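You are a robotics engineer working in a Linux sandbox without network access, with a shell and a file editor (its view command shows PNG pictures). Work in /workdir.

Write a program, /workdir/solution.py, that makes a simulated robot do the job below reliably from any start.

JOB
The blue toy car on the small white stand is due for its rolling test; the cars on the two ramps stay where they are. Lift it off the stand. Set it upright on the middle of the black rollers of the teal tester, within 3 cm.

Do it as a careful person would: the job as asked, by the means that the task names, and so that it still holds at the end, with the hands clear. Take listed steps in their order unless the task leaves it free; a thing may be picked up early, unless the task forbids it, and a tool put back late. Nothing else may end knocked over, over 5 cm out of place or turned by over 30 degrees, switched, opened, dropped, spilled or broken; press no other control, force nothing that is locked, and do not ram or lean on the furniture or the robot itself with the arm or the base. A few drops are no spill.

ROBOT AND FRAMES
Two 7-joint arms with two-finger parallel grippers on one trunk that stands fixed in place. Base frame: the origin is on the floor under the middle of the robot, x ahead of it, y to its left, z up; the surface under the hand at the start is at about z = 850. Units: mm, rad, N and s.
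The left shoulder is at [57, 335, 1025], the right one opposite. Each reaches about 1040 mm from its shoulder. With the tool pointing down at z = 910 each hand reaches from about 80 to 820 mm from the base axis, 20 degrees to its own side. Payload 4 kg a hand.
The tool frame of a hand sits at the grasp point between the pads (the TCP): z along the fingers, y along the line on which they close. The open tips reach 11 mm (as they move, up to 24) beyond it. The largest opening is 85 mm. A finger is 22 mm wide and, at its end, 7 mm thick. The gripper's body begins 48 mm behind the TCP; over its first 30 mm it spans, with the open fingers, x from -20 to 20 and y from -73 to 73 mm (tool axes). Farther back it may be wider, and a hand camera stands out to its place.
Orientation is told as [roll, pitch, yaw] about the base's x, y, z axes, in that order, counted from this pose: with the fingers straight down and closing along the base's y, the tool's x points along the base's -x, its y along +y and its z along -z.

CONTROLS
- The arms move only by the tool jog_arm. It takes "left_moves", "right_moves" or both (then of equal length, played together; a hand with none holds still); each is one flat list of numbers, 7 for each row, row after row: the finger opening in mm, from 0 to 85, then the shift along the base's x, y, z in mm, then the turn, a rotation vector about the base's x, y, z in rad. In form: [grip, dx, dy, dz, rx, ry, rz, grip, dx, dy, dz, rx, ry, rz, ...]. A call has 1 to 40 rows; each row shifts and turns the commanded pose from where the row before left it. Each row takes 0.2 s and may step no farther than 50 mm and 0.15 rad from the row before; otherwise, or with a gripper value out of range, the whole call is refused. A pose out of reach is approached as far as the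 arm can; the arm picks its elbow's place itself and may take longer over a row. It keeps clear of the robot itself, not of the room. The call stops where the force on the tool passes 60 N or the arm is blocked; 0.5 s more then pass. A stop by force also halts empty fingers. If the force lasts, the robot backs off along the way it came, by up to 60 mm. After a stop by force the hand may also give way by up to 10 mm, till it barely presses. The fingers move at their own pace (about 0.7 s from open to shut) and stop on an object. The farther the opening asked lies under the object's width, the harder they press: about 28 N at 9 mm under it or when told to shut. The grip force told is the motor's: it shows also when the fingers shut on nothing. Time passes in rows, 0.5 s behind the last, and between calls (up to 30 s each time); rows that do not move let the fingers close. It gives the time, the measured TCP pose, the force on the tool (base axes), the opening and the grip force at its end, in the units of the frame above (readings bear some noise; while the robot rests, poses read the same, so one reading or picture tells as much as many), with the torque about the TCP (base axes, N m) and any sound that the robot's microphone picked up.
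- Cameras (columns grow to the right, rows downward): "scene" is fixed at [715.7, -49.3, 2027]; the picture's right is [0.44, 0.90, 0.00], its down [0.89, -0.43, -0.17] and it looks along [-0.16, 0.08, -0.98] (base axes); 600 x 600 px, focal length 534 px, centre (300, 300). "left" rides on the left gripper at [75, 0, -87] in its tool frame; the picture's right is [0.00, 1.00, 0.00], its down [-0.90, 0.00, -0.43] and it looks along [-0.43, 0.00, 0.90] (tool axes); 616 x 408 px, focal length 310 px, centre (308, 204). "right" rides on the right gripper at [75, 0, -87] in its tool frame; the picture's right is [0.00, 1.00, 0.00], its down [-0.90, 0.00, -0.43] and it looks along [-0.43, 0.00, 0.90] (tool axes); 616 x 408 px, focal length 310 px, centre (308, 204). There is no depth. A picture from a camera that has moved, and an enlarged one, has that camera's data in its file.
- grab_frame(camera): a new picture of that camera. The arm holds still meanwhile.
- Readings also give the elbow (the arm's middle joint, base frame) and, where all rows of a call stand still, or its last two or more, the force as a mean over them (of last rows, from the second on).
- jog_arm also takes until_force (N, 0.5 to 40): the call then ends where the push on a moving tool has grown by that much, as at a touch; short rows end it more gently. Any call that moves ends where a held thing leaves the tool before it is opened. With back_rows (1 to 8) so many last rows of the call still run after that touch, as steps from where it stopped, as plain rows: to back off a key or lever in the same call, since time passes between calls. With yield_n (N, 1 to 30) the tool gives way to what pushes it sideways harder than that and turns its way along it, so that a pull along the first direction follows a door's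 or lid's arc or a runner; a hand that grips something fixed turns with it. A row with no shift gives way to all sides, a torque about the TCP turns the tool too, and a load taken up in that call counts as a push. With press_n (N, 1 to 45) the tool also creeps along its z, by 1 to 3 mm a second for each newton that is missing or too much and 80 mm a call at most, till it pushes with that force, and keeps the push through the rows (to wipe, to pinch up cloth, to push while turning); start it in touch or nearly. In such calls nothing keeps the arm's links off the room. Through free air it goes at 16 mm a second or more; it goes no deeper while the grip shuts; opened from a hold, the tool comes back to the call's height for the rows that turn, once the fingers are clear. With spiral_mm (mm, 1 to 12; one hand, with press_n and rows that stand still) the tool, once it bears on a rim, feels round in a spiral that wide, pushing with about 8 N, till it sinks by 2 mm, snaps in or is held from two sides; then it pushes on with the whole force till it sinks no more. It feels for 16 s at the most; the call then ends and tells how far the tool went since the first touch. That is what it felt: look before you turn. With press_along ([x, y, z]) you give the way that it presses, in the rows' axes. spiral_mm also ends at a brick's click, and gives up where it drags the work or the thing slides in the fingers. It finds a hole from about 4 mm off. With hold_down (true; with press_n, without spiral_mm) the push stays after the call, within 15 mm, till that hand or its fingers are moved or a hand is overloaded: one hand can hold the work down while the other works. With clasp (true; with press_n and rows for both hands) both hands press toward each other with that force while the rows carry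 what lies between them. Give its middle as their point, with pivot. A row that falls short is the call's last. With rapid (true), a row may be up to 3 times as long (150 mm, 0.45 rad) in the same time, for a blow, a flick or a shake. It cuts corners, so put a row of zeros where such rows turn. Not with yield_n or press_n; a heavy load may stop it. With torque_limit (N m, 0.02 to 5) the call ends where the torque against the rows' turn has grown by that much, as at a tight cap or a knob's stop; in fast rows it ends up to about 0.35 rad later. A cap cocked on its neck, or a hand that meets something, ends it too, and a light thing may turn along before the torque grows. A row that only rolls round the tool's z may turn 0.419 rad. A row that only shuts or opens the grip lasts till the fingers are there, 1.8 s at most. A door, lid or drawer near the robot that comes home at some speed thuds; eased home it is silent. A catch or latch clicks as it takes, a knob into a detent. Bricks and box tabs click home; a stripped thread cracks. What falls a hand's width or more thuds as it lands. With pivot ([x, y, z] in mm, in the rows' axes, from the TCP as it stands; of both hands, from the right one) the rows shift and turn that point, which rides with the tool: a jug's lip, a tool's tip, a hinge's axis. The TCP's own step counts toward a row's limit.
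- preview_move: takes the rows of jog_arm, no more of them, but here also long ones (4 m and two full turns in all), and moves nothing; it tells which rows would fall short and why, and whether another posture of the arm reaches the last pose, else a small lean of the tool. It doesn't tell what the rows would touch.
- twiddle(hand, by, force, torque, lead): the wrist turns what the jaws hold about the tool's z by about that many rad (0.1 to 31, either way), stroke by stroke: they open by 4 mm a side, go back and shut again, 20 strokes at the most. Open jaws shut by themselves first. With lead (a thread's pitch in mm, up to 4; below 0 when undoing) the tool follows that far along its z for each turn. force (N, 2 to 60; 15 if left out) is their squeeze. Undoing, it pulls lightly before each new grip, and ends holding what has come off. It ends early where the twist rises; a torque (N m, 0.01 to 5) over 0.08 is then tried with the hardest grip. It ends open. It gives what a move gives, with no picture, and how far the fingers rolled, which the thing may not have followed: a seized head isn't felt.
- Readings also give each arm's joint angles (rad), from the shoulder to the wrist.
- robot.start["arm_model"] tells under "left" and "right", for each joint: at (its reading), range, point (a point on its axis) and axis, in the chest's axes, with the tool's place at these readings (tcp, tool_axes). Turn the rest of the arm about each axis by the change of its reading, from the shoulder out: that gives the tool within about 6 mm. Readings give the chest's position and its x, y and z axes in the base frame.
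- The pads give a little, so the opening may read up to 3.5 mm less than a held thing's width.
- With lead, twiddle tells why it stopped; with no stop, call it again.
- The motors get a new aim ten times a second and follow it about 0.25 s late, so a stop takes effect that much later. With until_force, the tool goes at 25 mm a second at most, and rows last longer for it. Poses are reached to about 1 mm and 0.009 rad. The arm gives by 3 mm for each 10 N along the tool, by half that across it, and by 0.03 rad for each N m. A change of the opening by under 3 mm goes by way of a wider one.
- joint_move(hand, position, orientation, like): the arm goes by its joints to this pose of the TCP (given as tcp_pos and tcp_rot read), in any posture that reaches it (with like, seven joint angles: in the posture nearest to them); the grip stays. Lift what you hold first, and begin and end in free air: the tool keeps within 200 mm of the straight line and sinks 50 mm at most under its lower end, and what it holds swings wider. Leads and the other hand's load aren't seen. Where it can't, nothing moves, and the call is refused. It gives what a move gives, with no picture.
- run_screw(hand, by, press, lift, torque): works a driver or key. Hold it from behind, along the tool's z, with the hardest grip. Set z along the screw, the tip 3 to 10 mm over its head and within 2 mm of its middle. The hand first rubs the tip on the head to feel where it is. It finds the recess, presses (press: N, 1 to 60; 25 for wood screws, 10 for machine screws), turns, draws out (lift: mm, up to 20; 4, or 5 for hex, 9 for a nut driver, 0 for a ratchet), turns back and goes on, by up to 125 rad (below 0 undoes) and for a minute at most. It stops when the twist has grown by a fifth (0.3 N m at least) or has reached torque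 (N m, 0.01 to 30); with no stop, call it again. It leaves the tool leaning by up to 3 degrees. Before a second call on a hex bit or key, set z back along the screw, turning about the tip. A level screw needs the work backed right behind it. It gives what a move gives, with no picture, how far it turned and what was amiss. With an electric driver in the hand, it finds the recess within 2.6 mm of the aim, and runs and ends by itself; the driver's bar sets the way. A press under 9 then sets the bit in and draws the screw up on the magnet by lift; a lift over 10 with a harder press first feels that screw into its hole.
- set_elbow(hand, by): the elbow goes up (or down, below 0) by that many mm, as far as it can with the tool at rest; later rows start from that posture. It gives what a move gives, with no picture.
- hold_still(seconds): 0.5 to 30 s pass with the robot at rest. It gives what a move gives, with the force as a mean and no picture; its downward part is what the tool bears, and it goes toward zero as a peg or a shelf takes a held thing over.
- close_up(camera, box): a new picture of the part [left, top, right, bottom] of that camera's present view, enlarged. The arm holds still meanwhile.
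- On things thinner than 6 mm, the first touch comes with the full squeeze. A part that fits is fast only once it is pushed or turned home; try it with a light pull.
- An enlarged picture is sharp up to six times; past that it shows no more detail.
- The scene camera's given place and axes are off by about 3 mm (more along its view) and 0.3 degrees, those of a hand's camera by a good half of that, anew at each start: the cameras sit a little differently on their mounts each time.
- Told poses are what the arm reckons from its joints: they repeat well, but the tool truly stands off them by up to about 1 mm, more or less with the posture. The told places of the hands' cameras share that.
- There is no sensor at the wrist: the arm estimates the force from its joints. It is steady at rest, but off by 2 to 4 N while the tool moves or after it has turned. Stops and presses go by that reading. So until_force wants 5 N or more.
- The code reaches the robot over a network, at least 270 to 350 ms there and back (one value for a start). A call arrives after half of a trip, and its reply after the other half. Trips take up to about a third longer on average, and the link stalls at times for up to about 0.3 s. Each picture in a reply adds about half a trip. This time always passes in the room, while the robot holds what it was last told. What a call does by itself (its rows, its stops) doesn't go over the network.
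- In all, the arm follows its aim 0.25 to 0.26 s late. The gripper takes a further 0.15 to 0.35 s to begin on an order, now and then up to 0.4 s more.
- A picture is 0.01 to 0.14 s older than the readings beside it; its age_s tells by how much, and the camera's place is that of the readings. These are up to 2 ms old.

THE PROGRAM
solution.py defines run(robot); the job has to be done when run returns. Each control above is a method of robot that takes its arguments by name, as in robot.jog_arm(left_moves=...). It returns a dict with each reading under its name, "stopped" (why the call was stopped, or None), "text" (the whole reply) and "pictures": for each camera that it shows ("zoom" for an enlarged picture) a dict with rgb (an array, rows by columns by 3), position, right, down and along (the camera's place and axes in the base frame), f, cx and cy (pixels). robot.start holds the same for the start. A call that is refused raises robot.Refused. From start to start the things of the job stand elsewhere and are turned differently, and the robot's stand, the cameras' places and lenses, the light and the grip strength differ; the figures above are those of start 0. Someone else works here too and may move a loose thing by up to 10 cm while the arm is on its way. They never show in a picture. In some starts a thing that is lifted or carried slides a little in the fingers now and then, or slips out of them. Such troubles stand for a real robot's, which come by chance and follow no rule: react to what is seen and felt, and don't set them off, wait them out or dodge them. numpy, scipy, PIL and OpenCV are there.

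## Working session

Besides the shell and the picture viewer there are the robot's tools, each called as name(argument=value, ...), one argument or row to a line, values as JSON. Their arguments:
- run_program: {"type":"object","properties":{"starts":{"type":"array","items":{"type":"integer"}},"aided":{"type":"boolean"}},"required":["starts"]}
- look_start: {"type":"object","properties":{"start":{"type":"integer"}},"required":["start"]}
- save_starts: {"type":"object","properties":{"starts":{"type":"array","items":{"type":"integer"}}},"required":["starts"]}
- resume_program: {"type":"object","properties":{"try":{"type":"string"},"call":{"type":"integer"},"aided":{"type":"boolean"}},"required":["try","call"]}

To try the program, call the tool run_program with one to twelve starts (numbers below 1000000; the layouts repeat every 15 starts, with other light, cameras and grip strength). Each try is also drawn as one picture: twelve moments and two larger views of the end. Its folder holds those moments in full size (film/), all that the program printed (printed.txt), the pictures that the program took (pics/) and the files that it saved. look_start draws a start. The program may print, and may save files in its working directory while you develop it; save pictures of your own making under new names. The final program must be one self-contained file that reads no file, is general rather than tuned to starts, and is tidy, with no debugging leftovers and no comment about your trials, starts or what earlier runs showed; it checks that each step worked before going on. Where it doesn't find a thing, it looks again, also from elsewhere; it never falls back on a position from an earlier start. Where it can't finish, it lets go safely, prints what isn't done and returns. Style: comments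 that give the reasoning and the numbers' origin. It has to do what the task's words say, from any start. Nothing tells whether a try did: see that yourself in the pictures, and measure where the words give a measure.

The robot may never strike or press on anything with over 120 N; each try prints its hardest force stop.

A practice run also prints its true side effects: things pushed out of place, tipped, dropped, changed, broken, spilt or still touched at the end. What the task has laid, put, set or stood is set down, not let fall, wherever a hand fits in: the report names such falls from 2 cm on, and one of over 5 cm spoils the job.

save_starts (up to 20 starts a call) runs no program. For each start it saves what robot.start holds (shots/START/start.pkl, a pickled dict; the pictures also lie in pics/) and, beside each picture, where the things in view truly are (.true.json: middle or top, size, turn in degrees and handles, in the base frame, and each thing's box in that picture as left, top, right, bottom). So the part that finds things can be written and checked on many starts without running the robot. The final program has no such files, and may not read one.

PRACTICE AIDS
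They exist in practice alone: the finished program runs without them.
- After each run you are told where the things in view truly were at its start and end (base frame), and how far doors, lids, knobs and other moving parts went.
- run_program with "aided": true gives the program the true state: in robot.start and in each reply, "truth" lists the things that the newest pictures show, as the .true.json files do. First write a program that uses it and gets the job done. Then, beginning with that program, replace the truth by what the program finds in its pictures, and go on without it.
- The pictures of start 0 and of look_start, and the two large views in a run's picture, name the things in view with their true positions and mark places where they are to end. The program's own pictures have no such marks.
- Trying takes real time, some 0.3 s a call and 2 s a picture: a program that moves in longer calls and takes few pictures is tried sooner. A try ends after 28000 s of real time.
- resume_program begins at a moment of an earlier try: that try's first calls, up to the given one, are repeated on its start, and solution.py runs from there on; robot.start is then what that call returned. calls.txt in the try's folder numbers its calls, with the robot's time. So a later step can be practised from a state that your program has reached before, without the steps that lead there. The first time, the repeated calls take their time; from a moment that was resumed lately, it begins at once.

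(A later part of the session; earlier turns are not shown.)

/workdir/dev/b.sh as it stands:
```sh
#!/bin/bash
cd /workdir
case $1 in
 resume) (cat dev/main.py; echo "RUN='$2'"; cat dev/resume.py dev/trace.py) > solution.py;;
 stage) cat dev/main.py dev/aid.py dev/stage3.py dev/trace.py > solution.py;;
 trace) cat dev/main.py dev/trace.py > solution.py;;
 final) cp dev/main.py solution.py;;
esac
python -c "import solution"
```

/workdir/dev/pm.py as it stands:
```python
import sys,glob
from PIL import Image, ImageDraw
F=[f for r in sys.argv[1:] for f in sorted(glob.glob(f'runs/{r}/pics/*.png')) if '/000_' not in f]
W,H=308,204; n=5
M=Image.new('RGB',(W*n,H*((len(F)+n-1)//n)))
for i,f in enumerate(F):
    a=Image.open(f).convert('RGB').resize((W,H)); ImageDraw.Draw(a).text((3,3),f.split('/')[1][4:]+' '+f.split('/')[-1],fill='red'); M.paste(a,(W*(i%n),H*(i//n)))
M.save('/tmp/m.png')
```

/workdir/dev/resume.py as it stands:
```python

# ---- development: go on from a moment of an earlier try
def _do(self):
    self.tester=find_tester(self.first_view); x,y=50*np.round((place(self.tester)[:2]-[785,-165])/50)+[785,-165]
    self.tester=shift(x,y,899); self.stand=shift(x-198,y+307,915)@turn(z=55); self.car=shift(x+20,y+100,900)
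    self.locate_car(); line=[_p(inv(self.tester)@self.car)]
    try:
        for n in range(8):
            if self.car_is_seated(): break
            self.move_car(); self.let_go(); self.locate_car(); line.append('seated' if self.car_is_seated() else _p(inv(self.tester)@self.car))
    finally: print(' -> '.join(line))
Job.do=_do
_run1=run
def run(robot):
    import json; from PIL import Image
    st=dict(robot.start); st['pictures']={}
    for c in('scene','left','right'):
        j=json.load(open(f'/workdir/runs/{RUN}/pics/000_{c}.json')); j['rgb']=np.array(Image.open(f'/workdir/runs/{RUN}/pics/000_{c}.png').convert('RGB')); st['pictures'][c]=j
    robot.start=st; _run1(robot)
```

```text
truly, at the end (base frame, mm): toy car middle [785.0, -166.0, 934.0], turned -90.0 degrees; bonnet screw middle [752.0, -166.0, 942.0], turned -90.0 degrees; car roof middle [803.0, -166.0, 961.0], turned -90.0 degrees; roof screw middle [809.0, -166.0, 961.0], turned -90.0 degrees; front left wheel middle [736.0, -202.0, 916.0], turned to 9.1 degrees (shut 0.0, open 360.0); front right wheel middle [736.0, -129.0, 916.0], turned to 6.4 degrees (shut 0.0, open 360.0); first test roller middle [722.0, -165.0, 894.0], turned to -0.0 degrees (shut 0.0, open 360.0); second test roller middle [749.0, -165.0, 894.0], turned to 0.0 degrees (shut 0.0, open 360.0); cordless screwdriver middle [635.0, -315.0, 975.0], turned -90.0 degrees; stop button middle [619.0, -195.0, 887.0], slid to -0.0 (shut 0.0, open 3.0); start button middle [619.0, -135.0, 887.0], slid to -0.0 (shut 0.0, open 3.0); rear right wheel middle [836.0, -129.0, 916.0], turned to 6.5 degrees (shut 0.0, open 360.0); third test roller middle [822.0, -165.0, 894.0], turned to -0.0 degrees (shut 0.0, open 360.0); fourth test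 roller middle [849.0, -165.0, 894.0], turned to 0.0 degrees (shut 0.0, open 360.0); car roof middle [665.0, -36.0, 853.0], turned -80.0 degrees; spare screw middle [544.0, -288.0, 858.0], turned 15.0 degrees
truly, parts that move: direction switch slides from -5 (shut) to 5 (open) mm: -5 at the start, -5 to -5 on the way, -5 at the end; start button slides from 0 (shut) to 3 (open) mm: -0 at the start, -0 to -0 on the way, -0 at the end; stop button slides from 0 (shut) to 3 (open) mm: -0 at the start, -0 to -0 on the way, -0 at the end; front right wheel turns from 0 (shut) to 360 (open) degrees: 0 at the start, 0 to 6.4 on the way, 6.4 at the end; front left wheel turns from 0 (shut) to 360 (open) degrees: 0 at the start, 0 to 9.1 on the way, 9.1 at the end; first test roller turns from 0 (shut) to 360 (open) degrees: 0 at the start, 0 to 0 on the way, -0 at the end; second test roller turns from 0 (shut) to 360 (open) degrees: 0 at the start, 0 to 0 on the way, 0 at the end; third test roller turns from 0 (shut) to 360 (open) degrees: 0 at the start, 0 to 0 on the way, -0 at the end
Done: the car stands on the rollers, 4 mm from their middle.

start 74: the program ran to its end; ended at 32 s after 18 calls; force stops 0; side effects: none; picture: runs/036_start74/film.png
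truly, at the start (base frame, mm): toy car middle [637.0, 142.0, 915.0], turned -35.0 degrees; tester rollers top [835.0, -165.0, 899.0], turned -90.0 degrees; bonnet screw middle [435.0, 712.0, 907.0], turned -90.0 degrees; front left wheel middle [423.0, 675.0, 878.0], turned to 0.1 degrees (shut 0.0, open 360.0); car roof middle [482.0, 711.0, 933.0], turned -90.0 degrees; direction switch middle [666.0, -315.0, 1039.0], slid to -5.0 (shut -5.0, open 5.0); toy car middle [469.0, 712.0, 904.0], turned -90.0 degrees; car roof middle [548.0, -35.0, 853.0], turned -80.0 degrees; spare screw middle [570.0, -276.0, 858.0], turned 10.0 degrees; rear left wheel middle [522.0, 674.0, 894.0], turned to 0.1 degrees (shut 0.0, open 360.0); spare screw middle [589.0, -275.0, 858.0], turned -70.0 degrees; spare screw middle [580.0, -288.0, 859.0], turned -55.0 degrees; start button middle [669.0, -135.0, 887.0], slid to -0.0 (shut 0.0, open 3.0); parts tray middle [582.0, -300.0, 862.0], turned -92.0 degrees; spare screw middle [594.0, -288.0, 858.0], turned 15.0 degrees; stop button middle [669.0, -195.0, 887.0], slid to -0.0 (shut 0.0, open 3.0)
truly, at the end (base frame, mm): toy car middle [835.0, -164.0, 934.0], turned -90.0 degrees; bonnet screw middle [802.0, -164.0, 942.0], turned -90.0 degrees; car roof middle [853.0, -164.0, 961.0], turned -90.0 degrees; roof screw middle [859.0, -164.0, 961.0], turned -90.0 degrees; front right wheel middle [786.0, -127.0, 916.0], turned to 13.4 degrees (shut 0.0, open 360.0); front left wheel middle [786.0, -201.0, 916.0], turned to 13.6 degrees (shut 0.0, open 360.0); direction switch middle [666.0, -315.0, 1039.0], slid to -5.0 (shut -5.0, open 5.0); first test roller middle [772.0, -165.0, 894.0], turned to -0.0 degrees (shut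 0.0, open 360.0); second test roller middle [799.0, -165.0, 894.0], turned to 0.0 degrees (shut 0.0, open 360.0); cordless screwdriver middle [685.0, -315.0, 975.0], turned -90.0 degrees; start button middle [669.0, -135.0, 887.0], slid to -0.0 (shut 0.0, open 3.0); rear right wheel middle [886.0, -127.0, 916.0], turned to 7.3 degrees (shut 0.0, open 360.0); third test roller middle [872.0, -165.0, 894.0], turned to -0.0 degrees (shut 0.0, open 360.0); fourth test roller middle [899.0, -165.0, 894.0], turned to -0.0 degrees (shut 0.0, open 360.0); bonnet screw middle [435.0, 712.0, 907.0], turned -90.0 degrees; front left wheel middle [423.0, 675.0, 878.0], turned to 0.1 degrees (shut 0.0, open 360.0)
truly, parts that move: front left wheel turns from 0 (shut) to 360 (open) degrees: 0.1 at the start, 0 to 13.6 on the way, 13.6 at the end; direction switch slides from -5 (shut) to 5 (open) mm: -5 at the start, -5 to -5 on the way, -5 at the end; rear left wheel turns from 0 (shut) to 360 (open) degrees: 0.1 at the start, 0 to 7.7 on the way, 7.7 at the end; start button slides from 0 (shut) to 3 (open) mm: -0 at the start, -0 to -0 on the way, -0 at the end; stop button slides from 0 (shut) to 3 (open) mm: -0 at the start, -0 to -0 on the way, -0 at the end; first test roller turns from 0 (shut) to 360 (open) degrees: 0 at the start, 0 to 0 on the way, -0 at the end; second test roller turns from 0 (shut) to 360 (open) degrees: 0 at the start, 0 to 0 on the way, 0 at the end; third test roller turns from 0 (shut) to 360 (open) degrees: 0 at the start, 0 to 0 on the way, -0 at the end
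Done: the car stands on the rollers, 3 mm from their middle.

start 75: the program ran to its end; ended at 38 s after 20 calls; force stops 0; side effects: none; picture: runs/036_start75/film.png
truly, at the start (base frame, mm): toy car middle [637.0, 92.0, 915.0], turned -35.0 degrees; tester rollers top [835.0, -215.0, 899.0], turned -90.0 degrees; front right wheel middle [579.0, 73.0, 897.0], turned to 0.0 degrees (shut 0.0, open 360.0); car roof middle [647.0, 106.0, 941.0], turned -35.0 degrees; rear right wheel middle [636.0, 155.0, 897.0], turned to 0.0 degrees (shut 0.0, open 360.0); front left wheel middle [639.0, 31.0, 897.0], turned to 0.0 degrees (shut 0.0, open 360.0); car roof middle [521.0, -86.0, 853.0], turned -80.0 degrees; direction switch middle [665.0, -365.0, 1039.0], slid to -5.0 (shut -5.0, open 5.0); rear left wheel middle [696.0, 113.0, 897.0], turned to 0.0 degrees (shut 0.0, open 360.0)
truly, at the end (base frame, mm): toy car middle [835.0, -214.0, 934.0], turned -90.0 degrees; bonnet screw middle [802.0, -214.0, 942.0], turned -90.0 degrees; car roof middle [852.0, -214.0, 961.0], turned -90.0 degrees; roof screw middle [859.0, -214.0, 961.0], turned -90.0 degrees; front left wheel middle [786.0, -251.0, 916.0], turned to 8.8 degrees (shut 0.0, open 360.0); front right wheel middle [786.0, -178.0, 916.0], turned to 9.2 degrees (shut 0.0, open 360.0); first test roller middle [772.0, -215.0, 894.0], turned to -0.0 degrees (shut 0.0, open 360.0); second test roller middle [799.0, -215.0, 894.0], turned to 0.0 degrees (shut 0.0, open 360.0); cordless screwdriver middle [685.0, -365.0, 975.0], turned -90.0 degrees; stop button middle [669.0, -245.0, 887.0], slid to -0.0 (shut 0.0, open 3.0); rear right wheel middle [886.0, -177.0, 916.0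], turned to 11.1 degrees (shut 0.0, open 360.0); third test roller middle [872.0, -215.0, 894.0], turned to -0.0 degrees (shut 0.0, open 360.0); fourth test roller middle [899.0, -215.0, 894.0], turned to 0.0 degrees (shut 0.0, open 360.0); spare screw middle [594.0, -338.0, 858.0], turned 15.0 degrees; spare screw middle [580.0, -338.0, 859.0], turned -55.0 degrees; parts tray middle [582.0, -350.0, 862.0], turned -92.0 degrees
truly, parts that move: front right wheel turns from 0 (shut) to 360 (open) degrees: 0 at the start, 0 to 9.2 on the way, 9.2 at the end; rear right wheel turns from 0 (shut) to 360 (open) degrees: 0 at the start, 0 to 11.1 on the way, 11.1 at the end; front left wheel turns from 0 (shut) to 360 (open) degrees: 0 at the start, 0 to 8.8 on the way, 8.8 at the end; direction switch slides from -5 (shut) to 5 (open) mm: -5 at the start, -5 to -5 on the way, -5 at the end; rear left wheel turns from 0 (shut) to 360 (open) degrees: 0 at the start, 0 to 9.8 on the way, 9.8 at the end; start button slides from 0 (shut) to 3 (open) mm: -0 at the start, -0 to -0 on the way, -0 at the end; stop button slides from 0 (shut) to 3 (open) mm: -0 at the start, -0 to -0 on the way, -0 at the end; first test roller turns from 0 (shut) to 360 (open) degrees: 0 at the start, 0 to 0 on the way, -0 at the end
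Done: the car stands on the rollers, 2 mm from their middle.
```

```bash
cd /workdir && export OMP_NUM_THREADS=1; python dev/pm.py 036_start71; cp /tmp/m.png /tmp/m71.png;  python dev/pm.py 036_start64 036_start72; cut -c1-110 runs/036_start71/calls.txt | head -70
```

```text
1 1.1 s preview_move
2 5.4 s jog_arm
3 5.7 s preview_move
4 8.3 s jog_arm
5 8.6 s grab_frame
6 9.3 s preview_move
7 12.5 s jog_arm
8 12.8 s grab_frame
9 16.1 s jog_arm
10 16.4 s grab_frame
11 19.9 s jog_arm
12 22.6 s jog_arm
13 24.9 s jog_arm
14 26.5 s jog_arm
15 27.9 s jog_arm
16 30.4 s jog_arm
17 31.8 s jog_arm
18 32.1 s grab_frame
19 32.9 s preview_move
20 34.1 s jog_arm
21 34.4 s grab_frame
22 37.0 s jog_arm
23 37.3 s grab_frame
24 41.1 s jog_arm
25 43.0 s jog_arm
26 44.4 s jog_arm
27 44.8 s grab_frame
28 49.0 s jog_arm
29 51.4 s jog_arm
30 53.4 s jog_arm
31 53.7 s grab_frame
32 54.5 s preview_move
33 57.2 s jog_arm
34 57.5 s grab_frame
35 60.1 s jog_arm
36 60.4 s grab_frame
37 64.1 s jog_arm
38 66.0 s jog_arm
39 68.4 s jog_arm
40 71.0 s jog_arm
41 72.8 s jog_arm
42 73.1 s grab_frame
43 73.8 s preview_move
44 75.3 s jog_arm
45 75.6 s grab_frame
46 78.1 s jog_arm
47 78.4 s grab_frame
48 79.9 s jog_arm
49 80.2 s grab_frame
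50 83.7 s jog_arm
51 85.7 s jog_arm
52 87.4 s jog_arm
53 87.8 s grab_frame
54 91.0 s jog_arm
55 91.3 s grab_frame
56 94.6 s jog_arm
57 96.0 s jog_arm
58 98.5 s jog_arm
59 98.8 s grab_frame
```

View /tmp/m71.png

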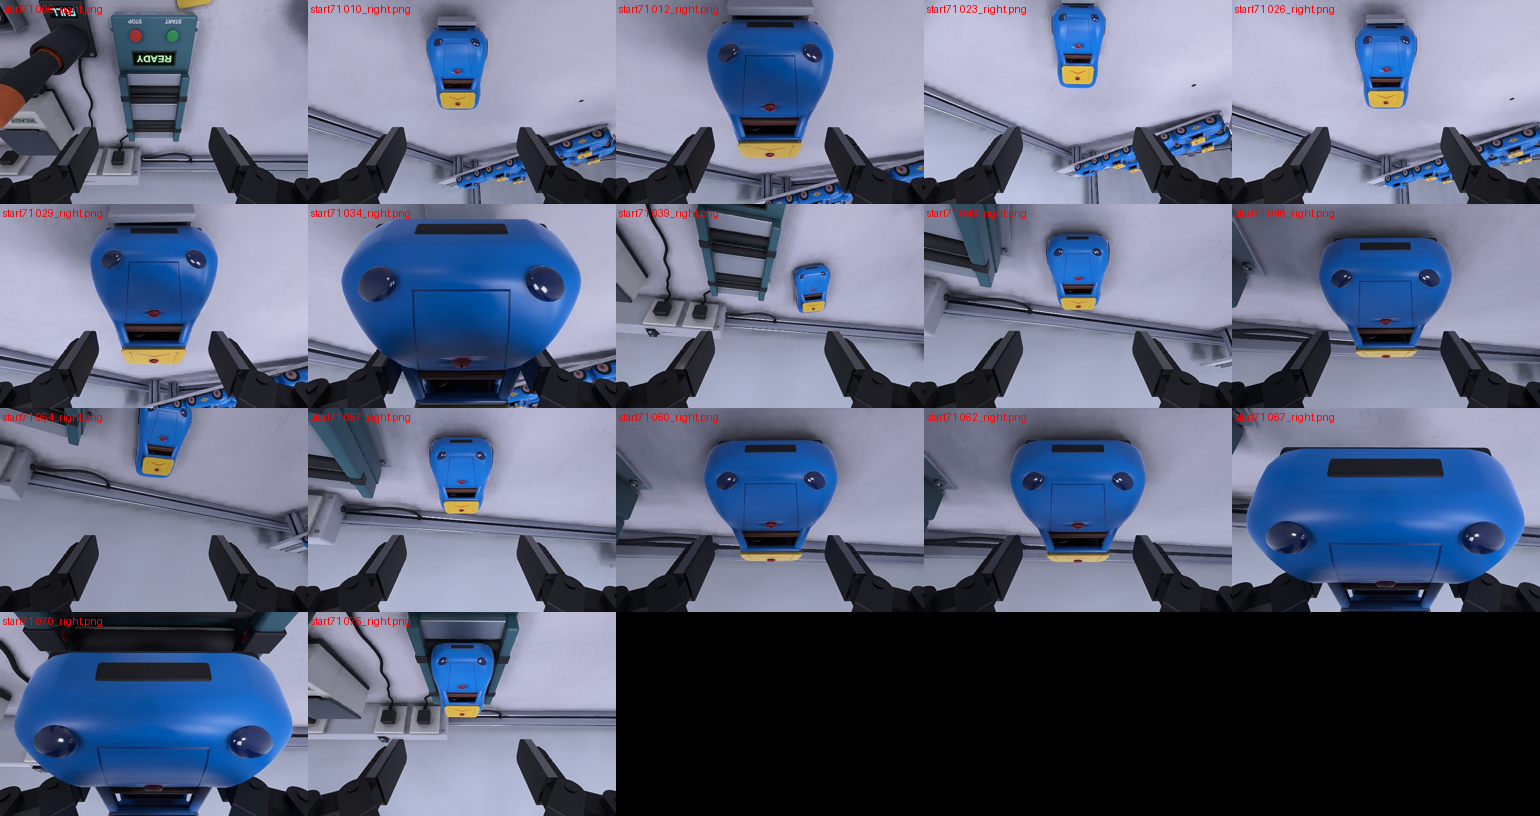

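View /tmp/m.png

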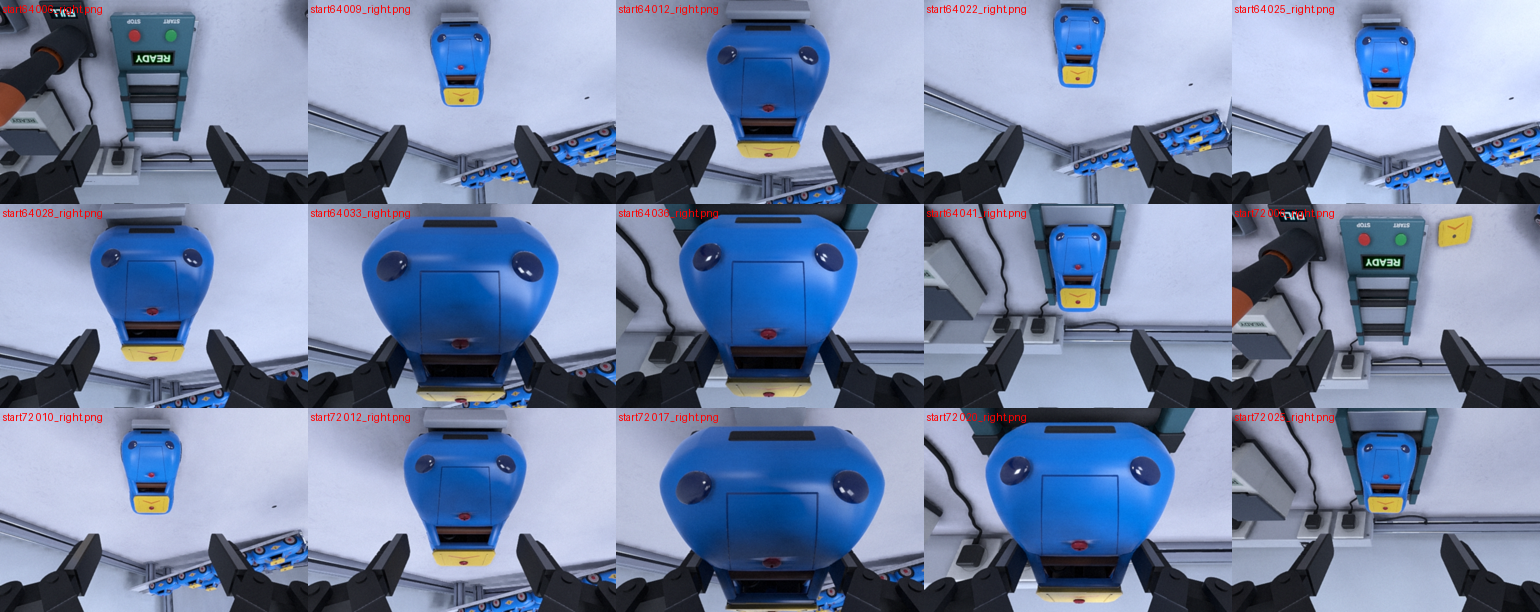

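```bash
cd /workdir && dev/b.sh trace
```

```text
(no output)
```

run_program(
  starts=[71,64],
)

```text
start 71: the program ran to its end; ended at 36 s after 20 calls; force stops 0; side effects: none; picture: runs/037_start71/film.png
truly, at the start (base frame, mm): toy car middle [587.0, 92.0, 915.0], turned -35.0 degrees; tester rollers top [785.0, -215.0, 899.0], turned -90.0 degrees; car roof middle [597.0, 106.0, 941.0], turned -35.0 degrees; roof screw middle [601.0, 112.0, 942.0], turned -35.0 degrees; bonnet screw middle [568.0, 65.0, 923.0], turned -35.0 degrees; front right wheel middle [529.0, 73.0, 897.0], turned to 0.0 degrees (shut 0.0, open 360.0); rear right wheel middle [586.0, 155.0, 897.0], turned to 0.0 degrees (shut 0.0, open 360.0); front left wheel middle [589.0, 31.0, 897.0], turned to 0.0 degrees (shut 0.0, open 360.0); rear left wheel middle [646.0, 113.0, 897.0], turned to 0.0 degrees (shut 0.0, open 360.0); cordless screwdriver middle [635.0, -365.0, 975.0], turned -90.0 degrees; spare screw middle [520.0, -326.0, 858.0], turned 10.0 degrees; car roof middle [560.0, -153.0, 853.0], turned -80.0 degrees; spare screw middle [539.0, -325.0, 858.0], turned -70.0 degrees; stop button middle [619.0, -245.0, 887.0], slid to -0.0 (shut 0.0, open 3.0); start button middle [619.0, -185.0, 887.0], slid to -0.0 (shut 0.0, open 3.0); spare screw middle [530.0, -338.0, 859.0], turned -55.0 degrees
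truly, at the end (base frame, mm): toy car middle [785.0, -214.0, 934.0], turned -90.0 degrees; bonnet screw middle [752.0, -214.0, 942.0], turned -90.0 degrees; car roof middle [802.0, -214.0, 961.0], turned -90.0 degrees; roof screw middle [809.0, -214.0, 961.0], turned -90.0 degrees; front left wheel middle [736.0, -251.0, 916.0], turned to 7.5 degrees (shut 0.0, open 360.0); front right wheel middle [736.0, -178.0, 916.0], turned to 7.5 degrees (shut 0.0, open 360.0); first test roller middle [722.0, -215.0, 894.0], turned to -0.1 degrees (shut 0.0, open 360.0); second test roller middle [749.0, -215.0, 894.0], turned to 0.0 degrees (shut 0.0, open 360.0); cordless screwdriver middle [635.0, -365.0, 975.0], turned -90.0 degrees; stop button middle [619.0, -245.0, 887.0], slid to -0.0 (shut 0.0, open 3.0); start button middle [619.0, -185.0, 887.0], slid to -0.0 (shut 0.0, open 3.0); rear right wheel middle [836.0, -178.0, 916.0], turned to 6.6 degrees (shut 0.0, open 360.0); third test roller middle [822.0, -215.0, 894.0], turned to -0.1 degrees (shut 0.0, open 360.0); fourth test roller middle [849.0, -215.0, 894.0], turned to 0.0 degrees (shut 0.0, open 360.0); car roof middle [560.0, -153.0, 853.0], turned -80.0 degrees; parts tray middle [532.0, -350.0, 862.0], turned -92.0 degrees
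truly, parts that move: front right wheel turns from 0 (shut) to 360 (open) degrees: 0 at the start, 0 to 7.5 on the way, 7.5 at the end; rear right wheel turns from 0 (shut) to 360 (open) degrees: 0 at the start, 0 to 6.6 on the way, 6.6 at the end; front left wheel turns from 0 (shut) to 360 (open) degrees: 0 at the start, 0 to 7.5 on the way, 7.5 at the end; rear left wheel turns from 0 (shut) to 360 (open) degrees: 0 at the start, -0.7 to 4.4 on the way, 4.4 at the end; stop button slides from 0 (shut) to 3 (open) mm: -0 at the start, -0 to -0 on the way, -0 at the end; start button slides from 0 (shut) to 3 (open) mm: -0 at the start, -0 to -0 on the way, -0 at the end; first test roller turns from 0 (shut) to 360 (open) degrees: 0 at the start, -0.1 to 0 on the way, -0.1 at the end; second test roller turns from 0 (shut) to 360 (open) degrees: 0 at the start, 0 to 0 on the way, 0 at the end
Done: the car stands on the rollers, 2 mm from their middle.

start 64: the program ran to its end; ended at 35 s after 20 calls; force stops 0; side effects: none; picture: runs/037_start64/film.png
truly, at the start (base frame, mm): toy car middle [637.0, 192.0, 915.0], turned -35.0 degrees; tester rollers top [835.0, -115.0, 899.0], turned -90.0 degrees; car roof middle [451.0, 14.0, 853.0], turned -80.0 degrees; direction switch middle [665.0, -265.0, 1039.0], slid to -5.0 (shut -5.0, open 5.0); front right wheel middle [579.0, 173.0, 897.0], turned to 0.0 degrees (shut 0.0, open 360.0); car roof middle [647.0, 206.0, 941.0], turned -35.0 degrees; spare screw middle [580.0, -238.0, 859.0], turned -55.0 degrees; spare screw middle [589.0, -225.0, 858.0], turned -70.0 degrees; cordless screwdriver middle [685.0, -265.0, 975.0], turned -90.0 degrees; parts tray middle [582.0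, -250.0, 862.0], turned -92.0 degrees; spare screw middle [580.0, -256.0, 858.0], turned -130.0 degrees; spare screw middle [594.0, -238.0, 858.0], turned 15.0 degrees; front left wheel middle [639.0, 131.0, 897.0], turned to 0.0 degrees (shut 0.0, open 360.0); rear right wheel middle [636.0, 255.0, 897.0], turned to 0.0 degrees (shut 0.0, open 360.0); stop button middle [669.0, -145.0, 887.0], slid to -0.0 (shut 0.0, open 3.0); start button middle [669.0, -85.0, 887.0], slid to -0.0 (shut 0.0, open 3.0)
truly, at the end (base frame, mm): toy car middle [835.0, -115.0, 934.0], turned -90.0 degrees; tester rollers top [835.0, -115.0, 899.0], turned -90.0 degrees; bonnet screw middle [802.0, -115.0, 942.0], turned -90.0 degrees; car roof middle [852.0, -115.0, 961.0], turned -90.0 degrees; roof screw middle [859.0, -115.0, 961.0], turned -90.0 degrees; front left wheel middle [786.0, -151.0, 916.0], turned to 5.7 degrees (shut 0.0, open 360.0); front right wheel middle [786.0, -78.0, 916.0], turned to 5.4 degrees (shut 0.0, open 360.0); direction switch middle [665.0, -265.0, 1039.0], slid to -5.0 (shut -5.0, open 5.0); first test roller middle [772.0, -115.0, 894.0], turned to -0.0 degrees (shut 0.0, open 360.0); second test roller middle [799.0, -115.0, 894.0], turned to 0.0 degrees (shut 0.0, open 360.0); cordless screwdriver middle [685.0, -265.0, 975.0], turned -90.0 degrees; stop button middle [669.0, -145.0, 887.0], slid to -0.0 (shut 0.0, open 3.0); rear left wheel middle [886.0, -151.0, 916.0], turned to 4.6 degrees (shut 0.0, open 360.0); rear right wheel middle [886.0, -78.0, 916.0], turned to 4.3 degrees (shut 0.0, open 360.0); third test roller middle [872.0, -115.0, 894.0], turned to -0.0 degrees (shut 0.0, open 360.0); fourth test roller middle [899.0, -115.0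, 894.0], turned to 0.0 degrees (shut 0.0, open 360.0)
truly, parts that move: direction switch slides from -5 (shut) to 5 (open) mm: -5 at the start, -5 to -5 on the way, -5 at the end; front right wheel turns from 0 (shut) to 360 (open) degrees: 0 at the start, 0 to 5.4 on the way, 5.4 at the end; front left wheel turns from 0 (shut) to 360 (open) degrees: 0 at the start, 0 to 5.7 on the way, 5.7 at the end; rear right wheel turns from 0 (shut) to 360 (open) degrees: 0 at the start, 0 to 4.3 on the way, 4.3 at the end; stop button slides from 0 (shut) to 3 (open) mm: -0 at the start, -0 to -0 on the way, -0 at the end; start button slides from 0 (shut) to 3 (open) mm: -0 at the start, -0 to -0 on the way, -0 at the end; rear left wheel turns from 0 (shut) to 360 (open) degrees: 0.1 at the start, 0 to 4.6 on the way, 4.6 at the end; first test roller turns from 0 (shut) to 360 (open) degrees: 0 at the start, 0 to 0 on the way, -0 at the end
Done: the car stands on the rollers, 3 mm from their middle.
```

```bash
cd /workdir && dev/b.sh final; for r in $(ls -d runs/037_start71 runs/037_start64); do echo $r; sed -E 's/ e[0-9]+ q\[[^]]*\]//' $r/trace.txt | cut -c1-210; done
```

```text
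runs/037_start64
2 4.0 l [339.8, 437.3, 1129.6] [0.0, 0.002, 0.351] F[-0.6, -1.1, 0.0] w85.3 g0.1 
4 7.5 r [682.6, -113.7, 1089.7] [0.0, -0.256, -0.011] F[-1.7, 0.3, 0.5] w85.3 g0.1 
  measure_tester:  [837.1, -115.3, 899.9] h-0.0 t0.1[-0.1  0.7  0.5]
  PLAN right w81 z[ 0.5   0.   -0.87] x[-0.87  0.   -0.5 ] legs3 goal [837.1, -115.3, 934.9] h-0.0 t0.1
7 11.8 r [587.1, 126.1, 1059.7] [-0.003, -0.527, 0.943] F[0.5, 1.6, 0.2] w85.3 g0.1 
  locate_car:  [637.2, 192.3, 914.6] h55.1 t0.1
9 14.5 r [622.2, 172.6, 951.8] [0.002, -0.518, 0.967] F[-1.4, 2.1, 0.7] w85.3 g0.0 
  locate_car:  [637.5, 191.8, 914.9] h55.1 t0.0
11 18.5 r [637.1, 192.2, 909.4] [0.007, -0.529, 0.954] F[0.6, -0.9, -0.5] w85.3 g0.1 
12 20.5 r [637.1, 192.0, 909.9] [0.005, -0.529, 0.956] F[2.3, -0.3, 0.7] w81.2 g22.6 
13 21.9 r [636.2, 192.5, 965.4] [0.003, -0.529, 0.958] F[1.1, -0.1, -2.4] w81.2 g23.0 
  locate_held_car:  [636.9, 191.9, 970.8] h55.1 t0.4 held [-3.3  0.1 -4.7]
15 26.7 r [837.9, -113.1, 966.7] [0.003, -0.526, -0.005] F[-1.2, -2.6, -1.4] w81.2 g22.9 
  locate_held_car:  [837.9, -114.1, 971.0] h-0.0 t0.2 held [-2.9  0.1 -4.7]
17 30.4 r [836.0, -114.6, 929.9] [0.009, -0.52, -0.007] F[-1.1, 0.4, 1.4] w81.2 g22.3 ["stopped in row 10 (right hand): the force on the tool changed by as much as was asked; the commanded pose now lies on the 
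18 31.6 r [836.4, -115.1, 929.7] [0.009, -0.52, -0.007] F[0.0, -1.6, -0.3] w85.3 g0.1 
19 34.0 r [751.5, -115.5, 1077.1] [0.009, -0.522, -0.007] F[-0.5, -1.4, 1.6] w85.3 g0.0 
  locate_car:  [833.9, -114.6, 935.5] h-0.2 t0.1
runs/037_start71
2 5.2 l [338.8, 437.4, 1130.9] [0.0, -0.002, 0.346] F[-0.5, -0.6, -0.5] w85.2 g0.0 
4 8.2 r [628.9, -214.9, 1089.2] [-0.004, -0.258, -0.002] F[1.9, -0.9, 0.4] w85.2 g0.2 
  measure_tester:  [786.2, -214.9, 899.1] h-0.1 t0.2[-0.9  0.2  4.1]
  PLAN right w81 z[ 0.5   0.   -0.87] x[-0.87  0.   -0.5 ] legs3 goal [786.3, -214.9, 934.1] h-0.1 t0.2
7 12.4 r [531.6, 23.1, 1056.4] [0.002, -0.527, 0.962] F[1.4, -1.1, -1.2] w85.2 g0.1 
  locate_car:  [587.6, 92.3, 914.5] h55.0 t0.0
9 15.4 r [572.1, 70.6, 952.4] [0.003, -0.524, 0.96] F[-0.3, 0.1, 0.2] w85.2 g0.0 
  locate_car:  [587.5, 92.4, 914.4] h54.9 t0.0
11 19.3 r [586.9, 92.0, 909.3] [0.004, -0.523, 0.951] F[2.3, -0.1, -1.5] w85.2 g0.0 
12 21.2 r [586.8, 91.8, 909.7] [0.004, -0.523, 0.951] F[2.1, -0.1, -1.3] w81.1 g22.7 
13 22.6 r [586.5, 91.0, 965.6] [0.004, -0.523, 0.951] F[1.7, 0.1, -3.6] w81.1 g23.2 
  locate_held_car:  [587.4, 91.9, 970.4] h54.6 t0.3 held [-3.1 -0.  -4.8]
15 27.7 r [785.7, -215.1, 964.7] [-0.003, -0.515, 0.007] F[0.8, -0.7, -0.3] w81.1 g23.0 
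  locate_held_car:  [786.3, -215.1, 970.0] h-0.1 t0.6 held [-2.5 -0.2 -4.7]
17 31.1 r [785.8, -214.3, 930.0] [0.006, -0.524, -0.007] F[0.7, 0.0, -1.3] w81.1 g22.3 ["stopped in row 9 (right hand): the force on the tool changed by as much as was asked; the commanded pose now lies on the 
18 32.5 r [785.9, -214.3, 930.4] [0.006, -0.524, -0.007] F[0.7, -0.4, 0.2] w85.2 g0.0 
19 34.9 r [700.4, -215.7, 1077.5] [0.006, -0.524, -0.007] F[-0.1, -0.9, -1.5] w85.2 g0.1 
  locate_car:  [784.1, -213.9, 934.2] h-0.4 t0.1
```

```bash
cd /workdir && cmp solution.py dev/main_v7.py && echo same
```

```text
same
```

run_program(
  starts=[76,77,78,79,80,81,82,83,84,85,86,87],
)

```text
start 76: the program ran to its end; ended at 35 s after 20 calls; force stops 0; side effects: none; picture: runs/038_start76/film.png
truly, at the start (base frame, mm): toy car middle [587.0, 192.0, 915.0], turned -35.0 degrees; tester rollers top [785.0, -115.0, 899.0], turned -90.0 degrees; direction switch middle [615.0, -265.0, 1039.0], slid to -5.0 (shut -5.0, open 5.0); cordless screwdriver middle [635.0, -265.0, 975.0], turned -90.0 degrees; spare screw middle [520.0, -226.0, 858.0], turned 10.0 degrees; bonnet screw middle [568.0, 165.0, 923.0], turned -35.0 degrees; car roof middle [597.0, 206.0, 941.0], turned -35.0 degrees; spare screw middle [539.0, -225.0, 858.0], turned -70.0 degrees; spare screw middle [530.0, -238.0, 859.0], turned -55.0 degrees; car roof middle [560.0, -108.0, 853.0], turned -80.0 degrees; front right wheel middle [529.0, 173.0, 897.0], turned to 0.0 degrees (shut 0.0, open 360.0); roof screw middle [601.0, 212.0, 942.0], turned -35.0 degrees; stop button middle [619.0, -145.0, 887.0], slid to -0.0 (shut 0.0, open 3.0); parts tray middle [532.0, -250.0, 862.0], turned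 -92.0 degrees; spare screw middle [544.0, -238.0, 858.0], turned 15.0 degrees; spare screw middle [530.0, -256.0, 858.0], turned -130.0 degrees
truly, at the end (base frame, mm): toy car middle [785.0, -116.0, 934.0], turned -90.0 degrees; bonnet screw middle [752.0, -116.0, 942.0], turned -90.0 degrees; car roof middle [802.0, -116.0, 961.0], turned -90.0 degrees; roof screw middle [809.0, -116.0, 961.0], turned -90.0 degrees; front left wheel middle [736.0, -153.0, 916.0], turned to 7.3 degrees (shut 0.0, open 360.0); front right wheel middle [736.0, -79.0, 916.0], turned to 12.2 degrees (shut 0.0, open 360.0); direction switch middle [615.0, -265.0, 1039.0], slid to -5.0 (shut -5.0, open 5.0); first test roller middle [722.0, -115.0, 894.0], turned to -0.0 degrees (shut 0.0, open 360.0); second test roller middle [749.0, -115.0, 894.0], turned to 0.0 degrees (shut 0.0, open 360.0); cordless screwdriver middle [635.0, -265.0, 975.0], turned -90.0 degrees; stop button middle [619.0, -145.0, 887.0], slid to -0.0 (shut 0.0, open 3.0); start button middle [619.0, -85.0, 887.0], slid to -0.0 (shut 0.0, open 3.0); rear right wheel middle [836.0, -80.0, 916.0], turned to 7.7 degrees (shut 0.0, open 360.0); third test roller middle [822.0, -115.0, 894.0], turned to -0.0 degrees (shut 0.0, open 360.0); fourth test roller middle [849.0, -115.0, 894.0], turned to 0.0 degrees (shut 0.0, open 360.0); car roof middle [560.0, -108.0, 853.0], turned -80.0 degrees
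truly, parts that move: direction switch slides from -5 (shut) to 5 (open) mm: -5 at the start, -5 to -5 on the way, -5 at the end; front right wheel turns from 0 (shut) to 360 (open) degrees: 0 at the start, 0 to 12.2 on the way, 12.2 at the end; stop button slides from 0 (shut) to 3 (open) mm: -0 at the start, -0 to -0 on the way, -0 at the end; start button slides from 0 (shut) to 3 (open) mm: -0 at the start, -0 to -0 on the way, -0 at the end; first test roller turns from 0 (shut) to 360 (open) degrees: 0 at the start, 0 to 0 on the way, -0 at the end; second test roller turns from 0 (shut) to 360 (open) degrees: 0 at the start, 0 to 0 on the way, 0 at the end; third test roller turns from 0 (shut) to 360 (open) degrees: 0 at the start, 0 to 0 on the way, -0 at the end; fourth test roller turns from 0 (shut) to 360 (open) degrees: 0 at the start, 0 to 0 on the way, 0 at the end
Done: the car stands on the rollers, 3 mm from their middle.

start 77: the program ran to its end; ended at 36 s after 20 calls; force stops 0; side effects: none; picture: runs/038_start77/film.png
truly, at the start (base frame, mm): toy car middle [587.0, 142.0, 915.0], turned -35.0 degrees; tester rollers top [785.0, -165.0, 899.0], turned -90.0 degrees; direction switch middle [615.0, -315.0, 1039.0], slid to -5.0 (shut -5.0, open 5.0); car roof middle [597.0, 156.0, 941.0], turned -35.0 degrees; roof screw middle [601.0, 162.0, 942.0], turned -35.0 degrees; front right wheel middle [529.0, 123.0, 897.0], turned to 0.0 degrees (shut 0.0, open 360.0); bonnet screw middle [568.0, 115.0, 923.0], turned -35.0 degrees; rear right wheel middle [586.0, 205.0, 897.0], turned to 0.0 degrees (shut 0.0, open 360.0); cordless screwdriver middle [635.0, -315.0, 975.0], turned -90.0 degrees; front left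 wheel middle [589.0, 81.0, 897.0], turned to 0.0 degrees (shut 0.0, open 360.0); spare screw middle [520.0, -276.0, 858.0], turned 10.0 degrees; stop button middle [619.0, -195.0, 887.0], slid to -0.0 (shut 0.0, open 3.0); rear left wheel middle [646.0, 163.0, 897.0], turned to 0.0 degrees (shut 0.0, open 360.0); start button middle [619.0, -135.0, 887.0], slid to -0.0 (shut 0.0, open 3.0); car roof middle [473.0, -36.0, 853.0], turned -80.0 degrees; spare screw middle [539.0, -275.0, 858.0], turned -70.0 degrees
truly, at the end (base frame, mm): toy car middle [785.0, -165.0, 934.0], turned -90.0 degrees; bonnet screw middle [752.0, -164.0, 942.0], turned -90.0 degrees; car roof middle [803.0, -165.0, 961.0], turned -90.0 degrees; roof screw middle [809.0, -165.0, 961.0], turned -90.0 degrees; front left wheel middle [736.0, -201.0, 916.0], turned to 2.4 degrees (shut 0.0, open 360.0); front right wheel middle [737.0, -127.0, 916.0], turned to 3.2 degrees (shut 0.0, open 360.0); direction switch middle [615.0, -315.0, 1039.0], slid to -5.0 (shut -5.0, open 5.0); first test roller middle [722.0, -165.0, 894.0], turned to -0.0 degrees (shut 0.0, open 360.0); second test roller middle [749.0, -165.0, 894.0], turned to 0.0 degrees (shut 0.0, open 360.0); cordless screwdriver middle [635.0, -315.0, 975.0], turned -90.0 degrees; stop button middle [619.0, -195.0, 887.0], slid to -0.0 (shut 0.0, open 3.0); start button middle [619.0, -135.0, 887.0], slid to -0.0 (shut 0.0, open 3.0); rear right wheel middle [837.0, -128.0, 916.0], turned to 1.7 degrees (shut 0.0, open 360.0); third test roller middle [822.0, -165.0, 894.0], turned to -0.0 degrees (shut 0.0, open 360.0); fourth test roller middle [849.0, -165.0, 894.0], turned to 0.0 degrees (shut 0.0, open 360.0); parts tray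 middle [532.0, -300.0, 862.0], turned -92.0 degrees
truly, parts that move: direction switch slides from -5 (shut) to 5 (open) mm: -5 at the start, -5 to -5 on the way, -5 at the end; front right wheel turns from 0 (shut) to 360 (open) degrees: 0 at the start, 0 to 3.2 on the way, 3.2 at the end; rear right wheel turns from 0 (shut) to 360 (open) degrees: 0 at the start, 0 to 1.7 on the way, 1.7 at the end; front left wheel turns from 0 (shut) to 360 (open) degrees: 0 at the start, 0 to 2.4 on the way, 2.4 at the end; stop button slides from 0 (shut) to 3 (open) mm: -0 at the start, -0 to -0 on the way, -0 at the end; rear left wheel turns from 0 (shut) to 360 (open) degrees: 0 at the start, 0 to 0.8 on the way, 0.8 at the end; start button slides from 0 (shut) to 3 (open) mm: -0 at the start, -0 to -0 on the way, -0 at the end; first test roller turns from 0 (shut) to 360 (open) degrees: 0 at the start, 0 to 0 on the way, -0 at the end
Done: the car stands on the rollers, 2 mm from their middle.

start 78: the program ran to its end; ended at 38 s after 23 calls; force stops 0; side effects: none; picture: runs/038_start78/film.png
truly, at the start (base frame, mm): toy car middle [637.0, 142.0, 915.0], turned -35.0 degrees; tester rollers top [835.0, -165.0, 899.0], turned -90.0 degrees; direction switch middle [666.0, -315.0, 1039.0], slid to -5.0 (shut -5.0, open 5.0); spare screw middle [570.0, -276.0, 858.0], turned 10.0 degrees; cordless screwdriver middle [685.0, -315.0, 975.0], turned -90.0 degrees; spare screw middle [580.0, -288.0, 859.0], turned -55.0 degrees; spare screw middle [589.0, -275.0, 858.0], turned -70.0 degrees; parts tray middle [582.0, -300.0, 862.0], turned -92.0 degrees; spare screw middle [580.0, -306.0, 858.0], turned -130.0 degrees; spare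 screw middle [594.0, -288.0, 858.0], turned 15.0 degrees; stop button middle [669.0, -195.0, 887.0], slid to -0.0 (shut 0.0, open 3.0); start button middle [669.0, -135.0, 887.0], slid to -0.0 (shut 0.0, open 3.0); car roof middle [610.0, -66.0, 853.0], turned -80.0 degrees; bonnet screw middle [618.0, 115.0, 923.0], turned -35.0 degrees; front right wheel middle [579.0, 123.0, 897.0], turned to 0.0 degrees (shut 0.0, open 360.0); front left wheel middle [639.0, 81.0, 897.0], turned to 0.0 degrees (shut 0.0, open 360.0)
truly, at the end (base frame, mm): toy car middle [835.0, -164.0, 934.0], turned -90.0 degrees; bonnet screw middle [802.0, -164.0, 942.0], turned -90.0 degrees; car roof middle [852.0, -164.0, 961.0], turned -90.0 degrees; roof screw middle [859.0, -164.0, 961.0], turned -90.0 degrees; front right wheel middle [786.0, -127.0, 916.0], turned to 4.9 degrees (shut 0.0, open 360.0); front left wheel middle [786.0, -201.0, 916.0], turned to 6.1 degrees (shut 0.0, open 360.0); direction switch middle [666.0, -315.0, 1039.0], slid to -5.0 (shut -5.0, open 5.0); first test roller middle [772.0, -165.0, 894.0], turned to 0.0 degrees (shut 0.0, open 360.0); second test roller middle [799.0, -165.0, 894.0], turned to 0.0 degrees (shut 0.0, open 360.0); cordless screwdriver middle [685.0, -315.0, 975.0], turned -90.0 degrees; stop button middle [669.0, -195.0, 887.0], slid to -0.0 (shut 0.0, open 3.0); rear right wheel middle [886.0, -127.0, 916.0], turned to 0.8 degrees (shut 0.0, open 360.0); third test roller middle [872.0, -165.0, 894.0], turned to -0.0 degrees (shut 0.0, open 360.0); fourth test roller middle [899.0, -165.0, 894.0], turned to 0.0 degrees (shut 0.0, open 360.0); car roof middle [610.0, -66.0, 853.0], turned -80.0 degrees; spare screw middle [594.0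, -288.0, 858.0], turned 15.0 degrees
truly, parts that move: direction switch slides from -5 (shut) to 5 (open) mm: -5 at the start, -5 to -5 on the way, -5 at the end; stop button slides from 0 (shut) to 3 (open) mm: -0 at the start, -0 to -0 on the way, -0 at the end; start button slides from 0 (shut) to 3 (open) mm: -0 at the start, -0 to -0 on the way, -0 at the end; front right wheel turns from 0 (shut) to 360 (open) degrees: 0 at the start, 0 to 4.9 on the way, 4.9 at the end; front left wheel turns from 0 (shut) to 360 (open) degrees: 0 at the start, 0 to 6.1 on the way, 6.1 at the end; first test roller turns from 0 (shut) to 360 (open) degrees: 0 at the start, 0 to 0 on the way, 0 at the end; second test roller turns from 0 (shut) to 360 (open) degrees: 0 at the start, 0 to 0 on the way, 0 at the end; third test roller turns from 0 (shut) to 360 (open) degrees: 0 at the start, 0 to 0 on the way, -0 at the end
Done: the car stands on the rollers, 3 mm from their middle.

start 79: the program ran to its end; ended at 34 s after 19 calls; force stops 0; side effects: none; picture: runs/038_start79/film.png
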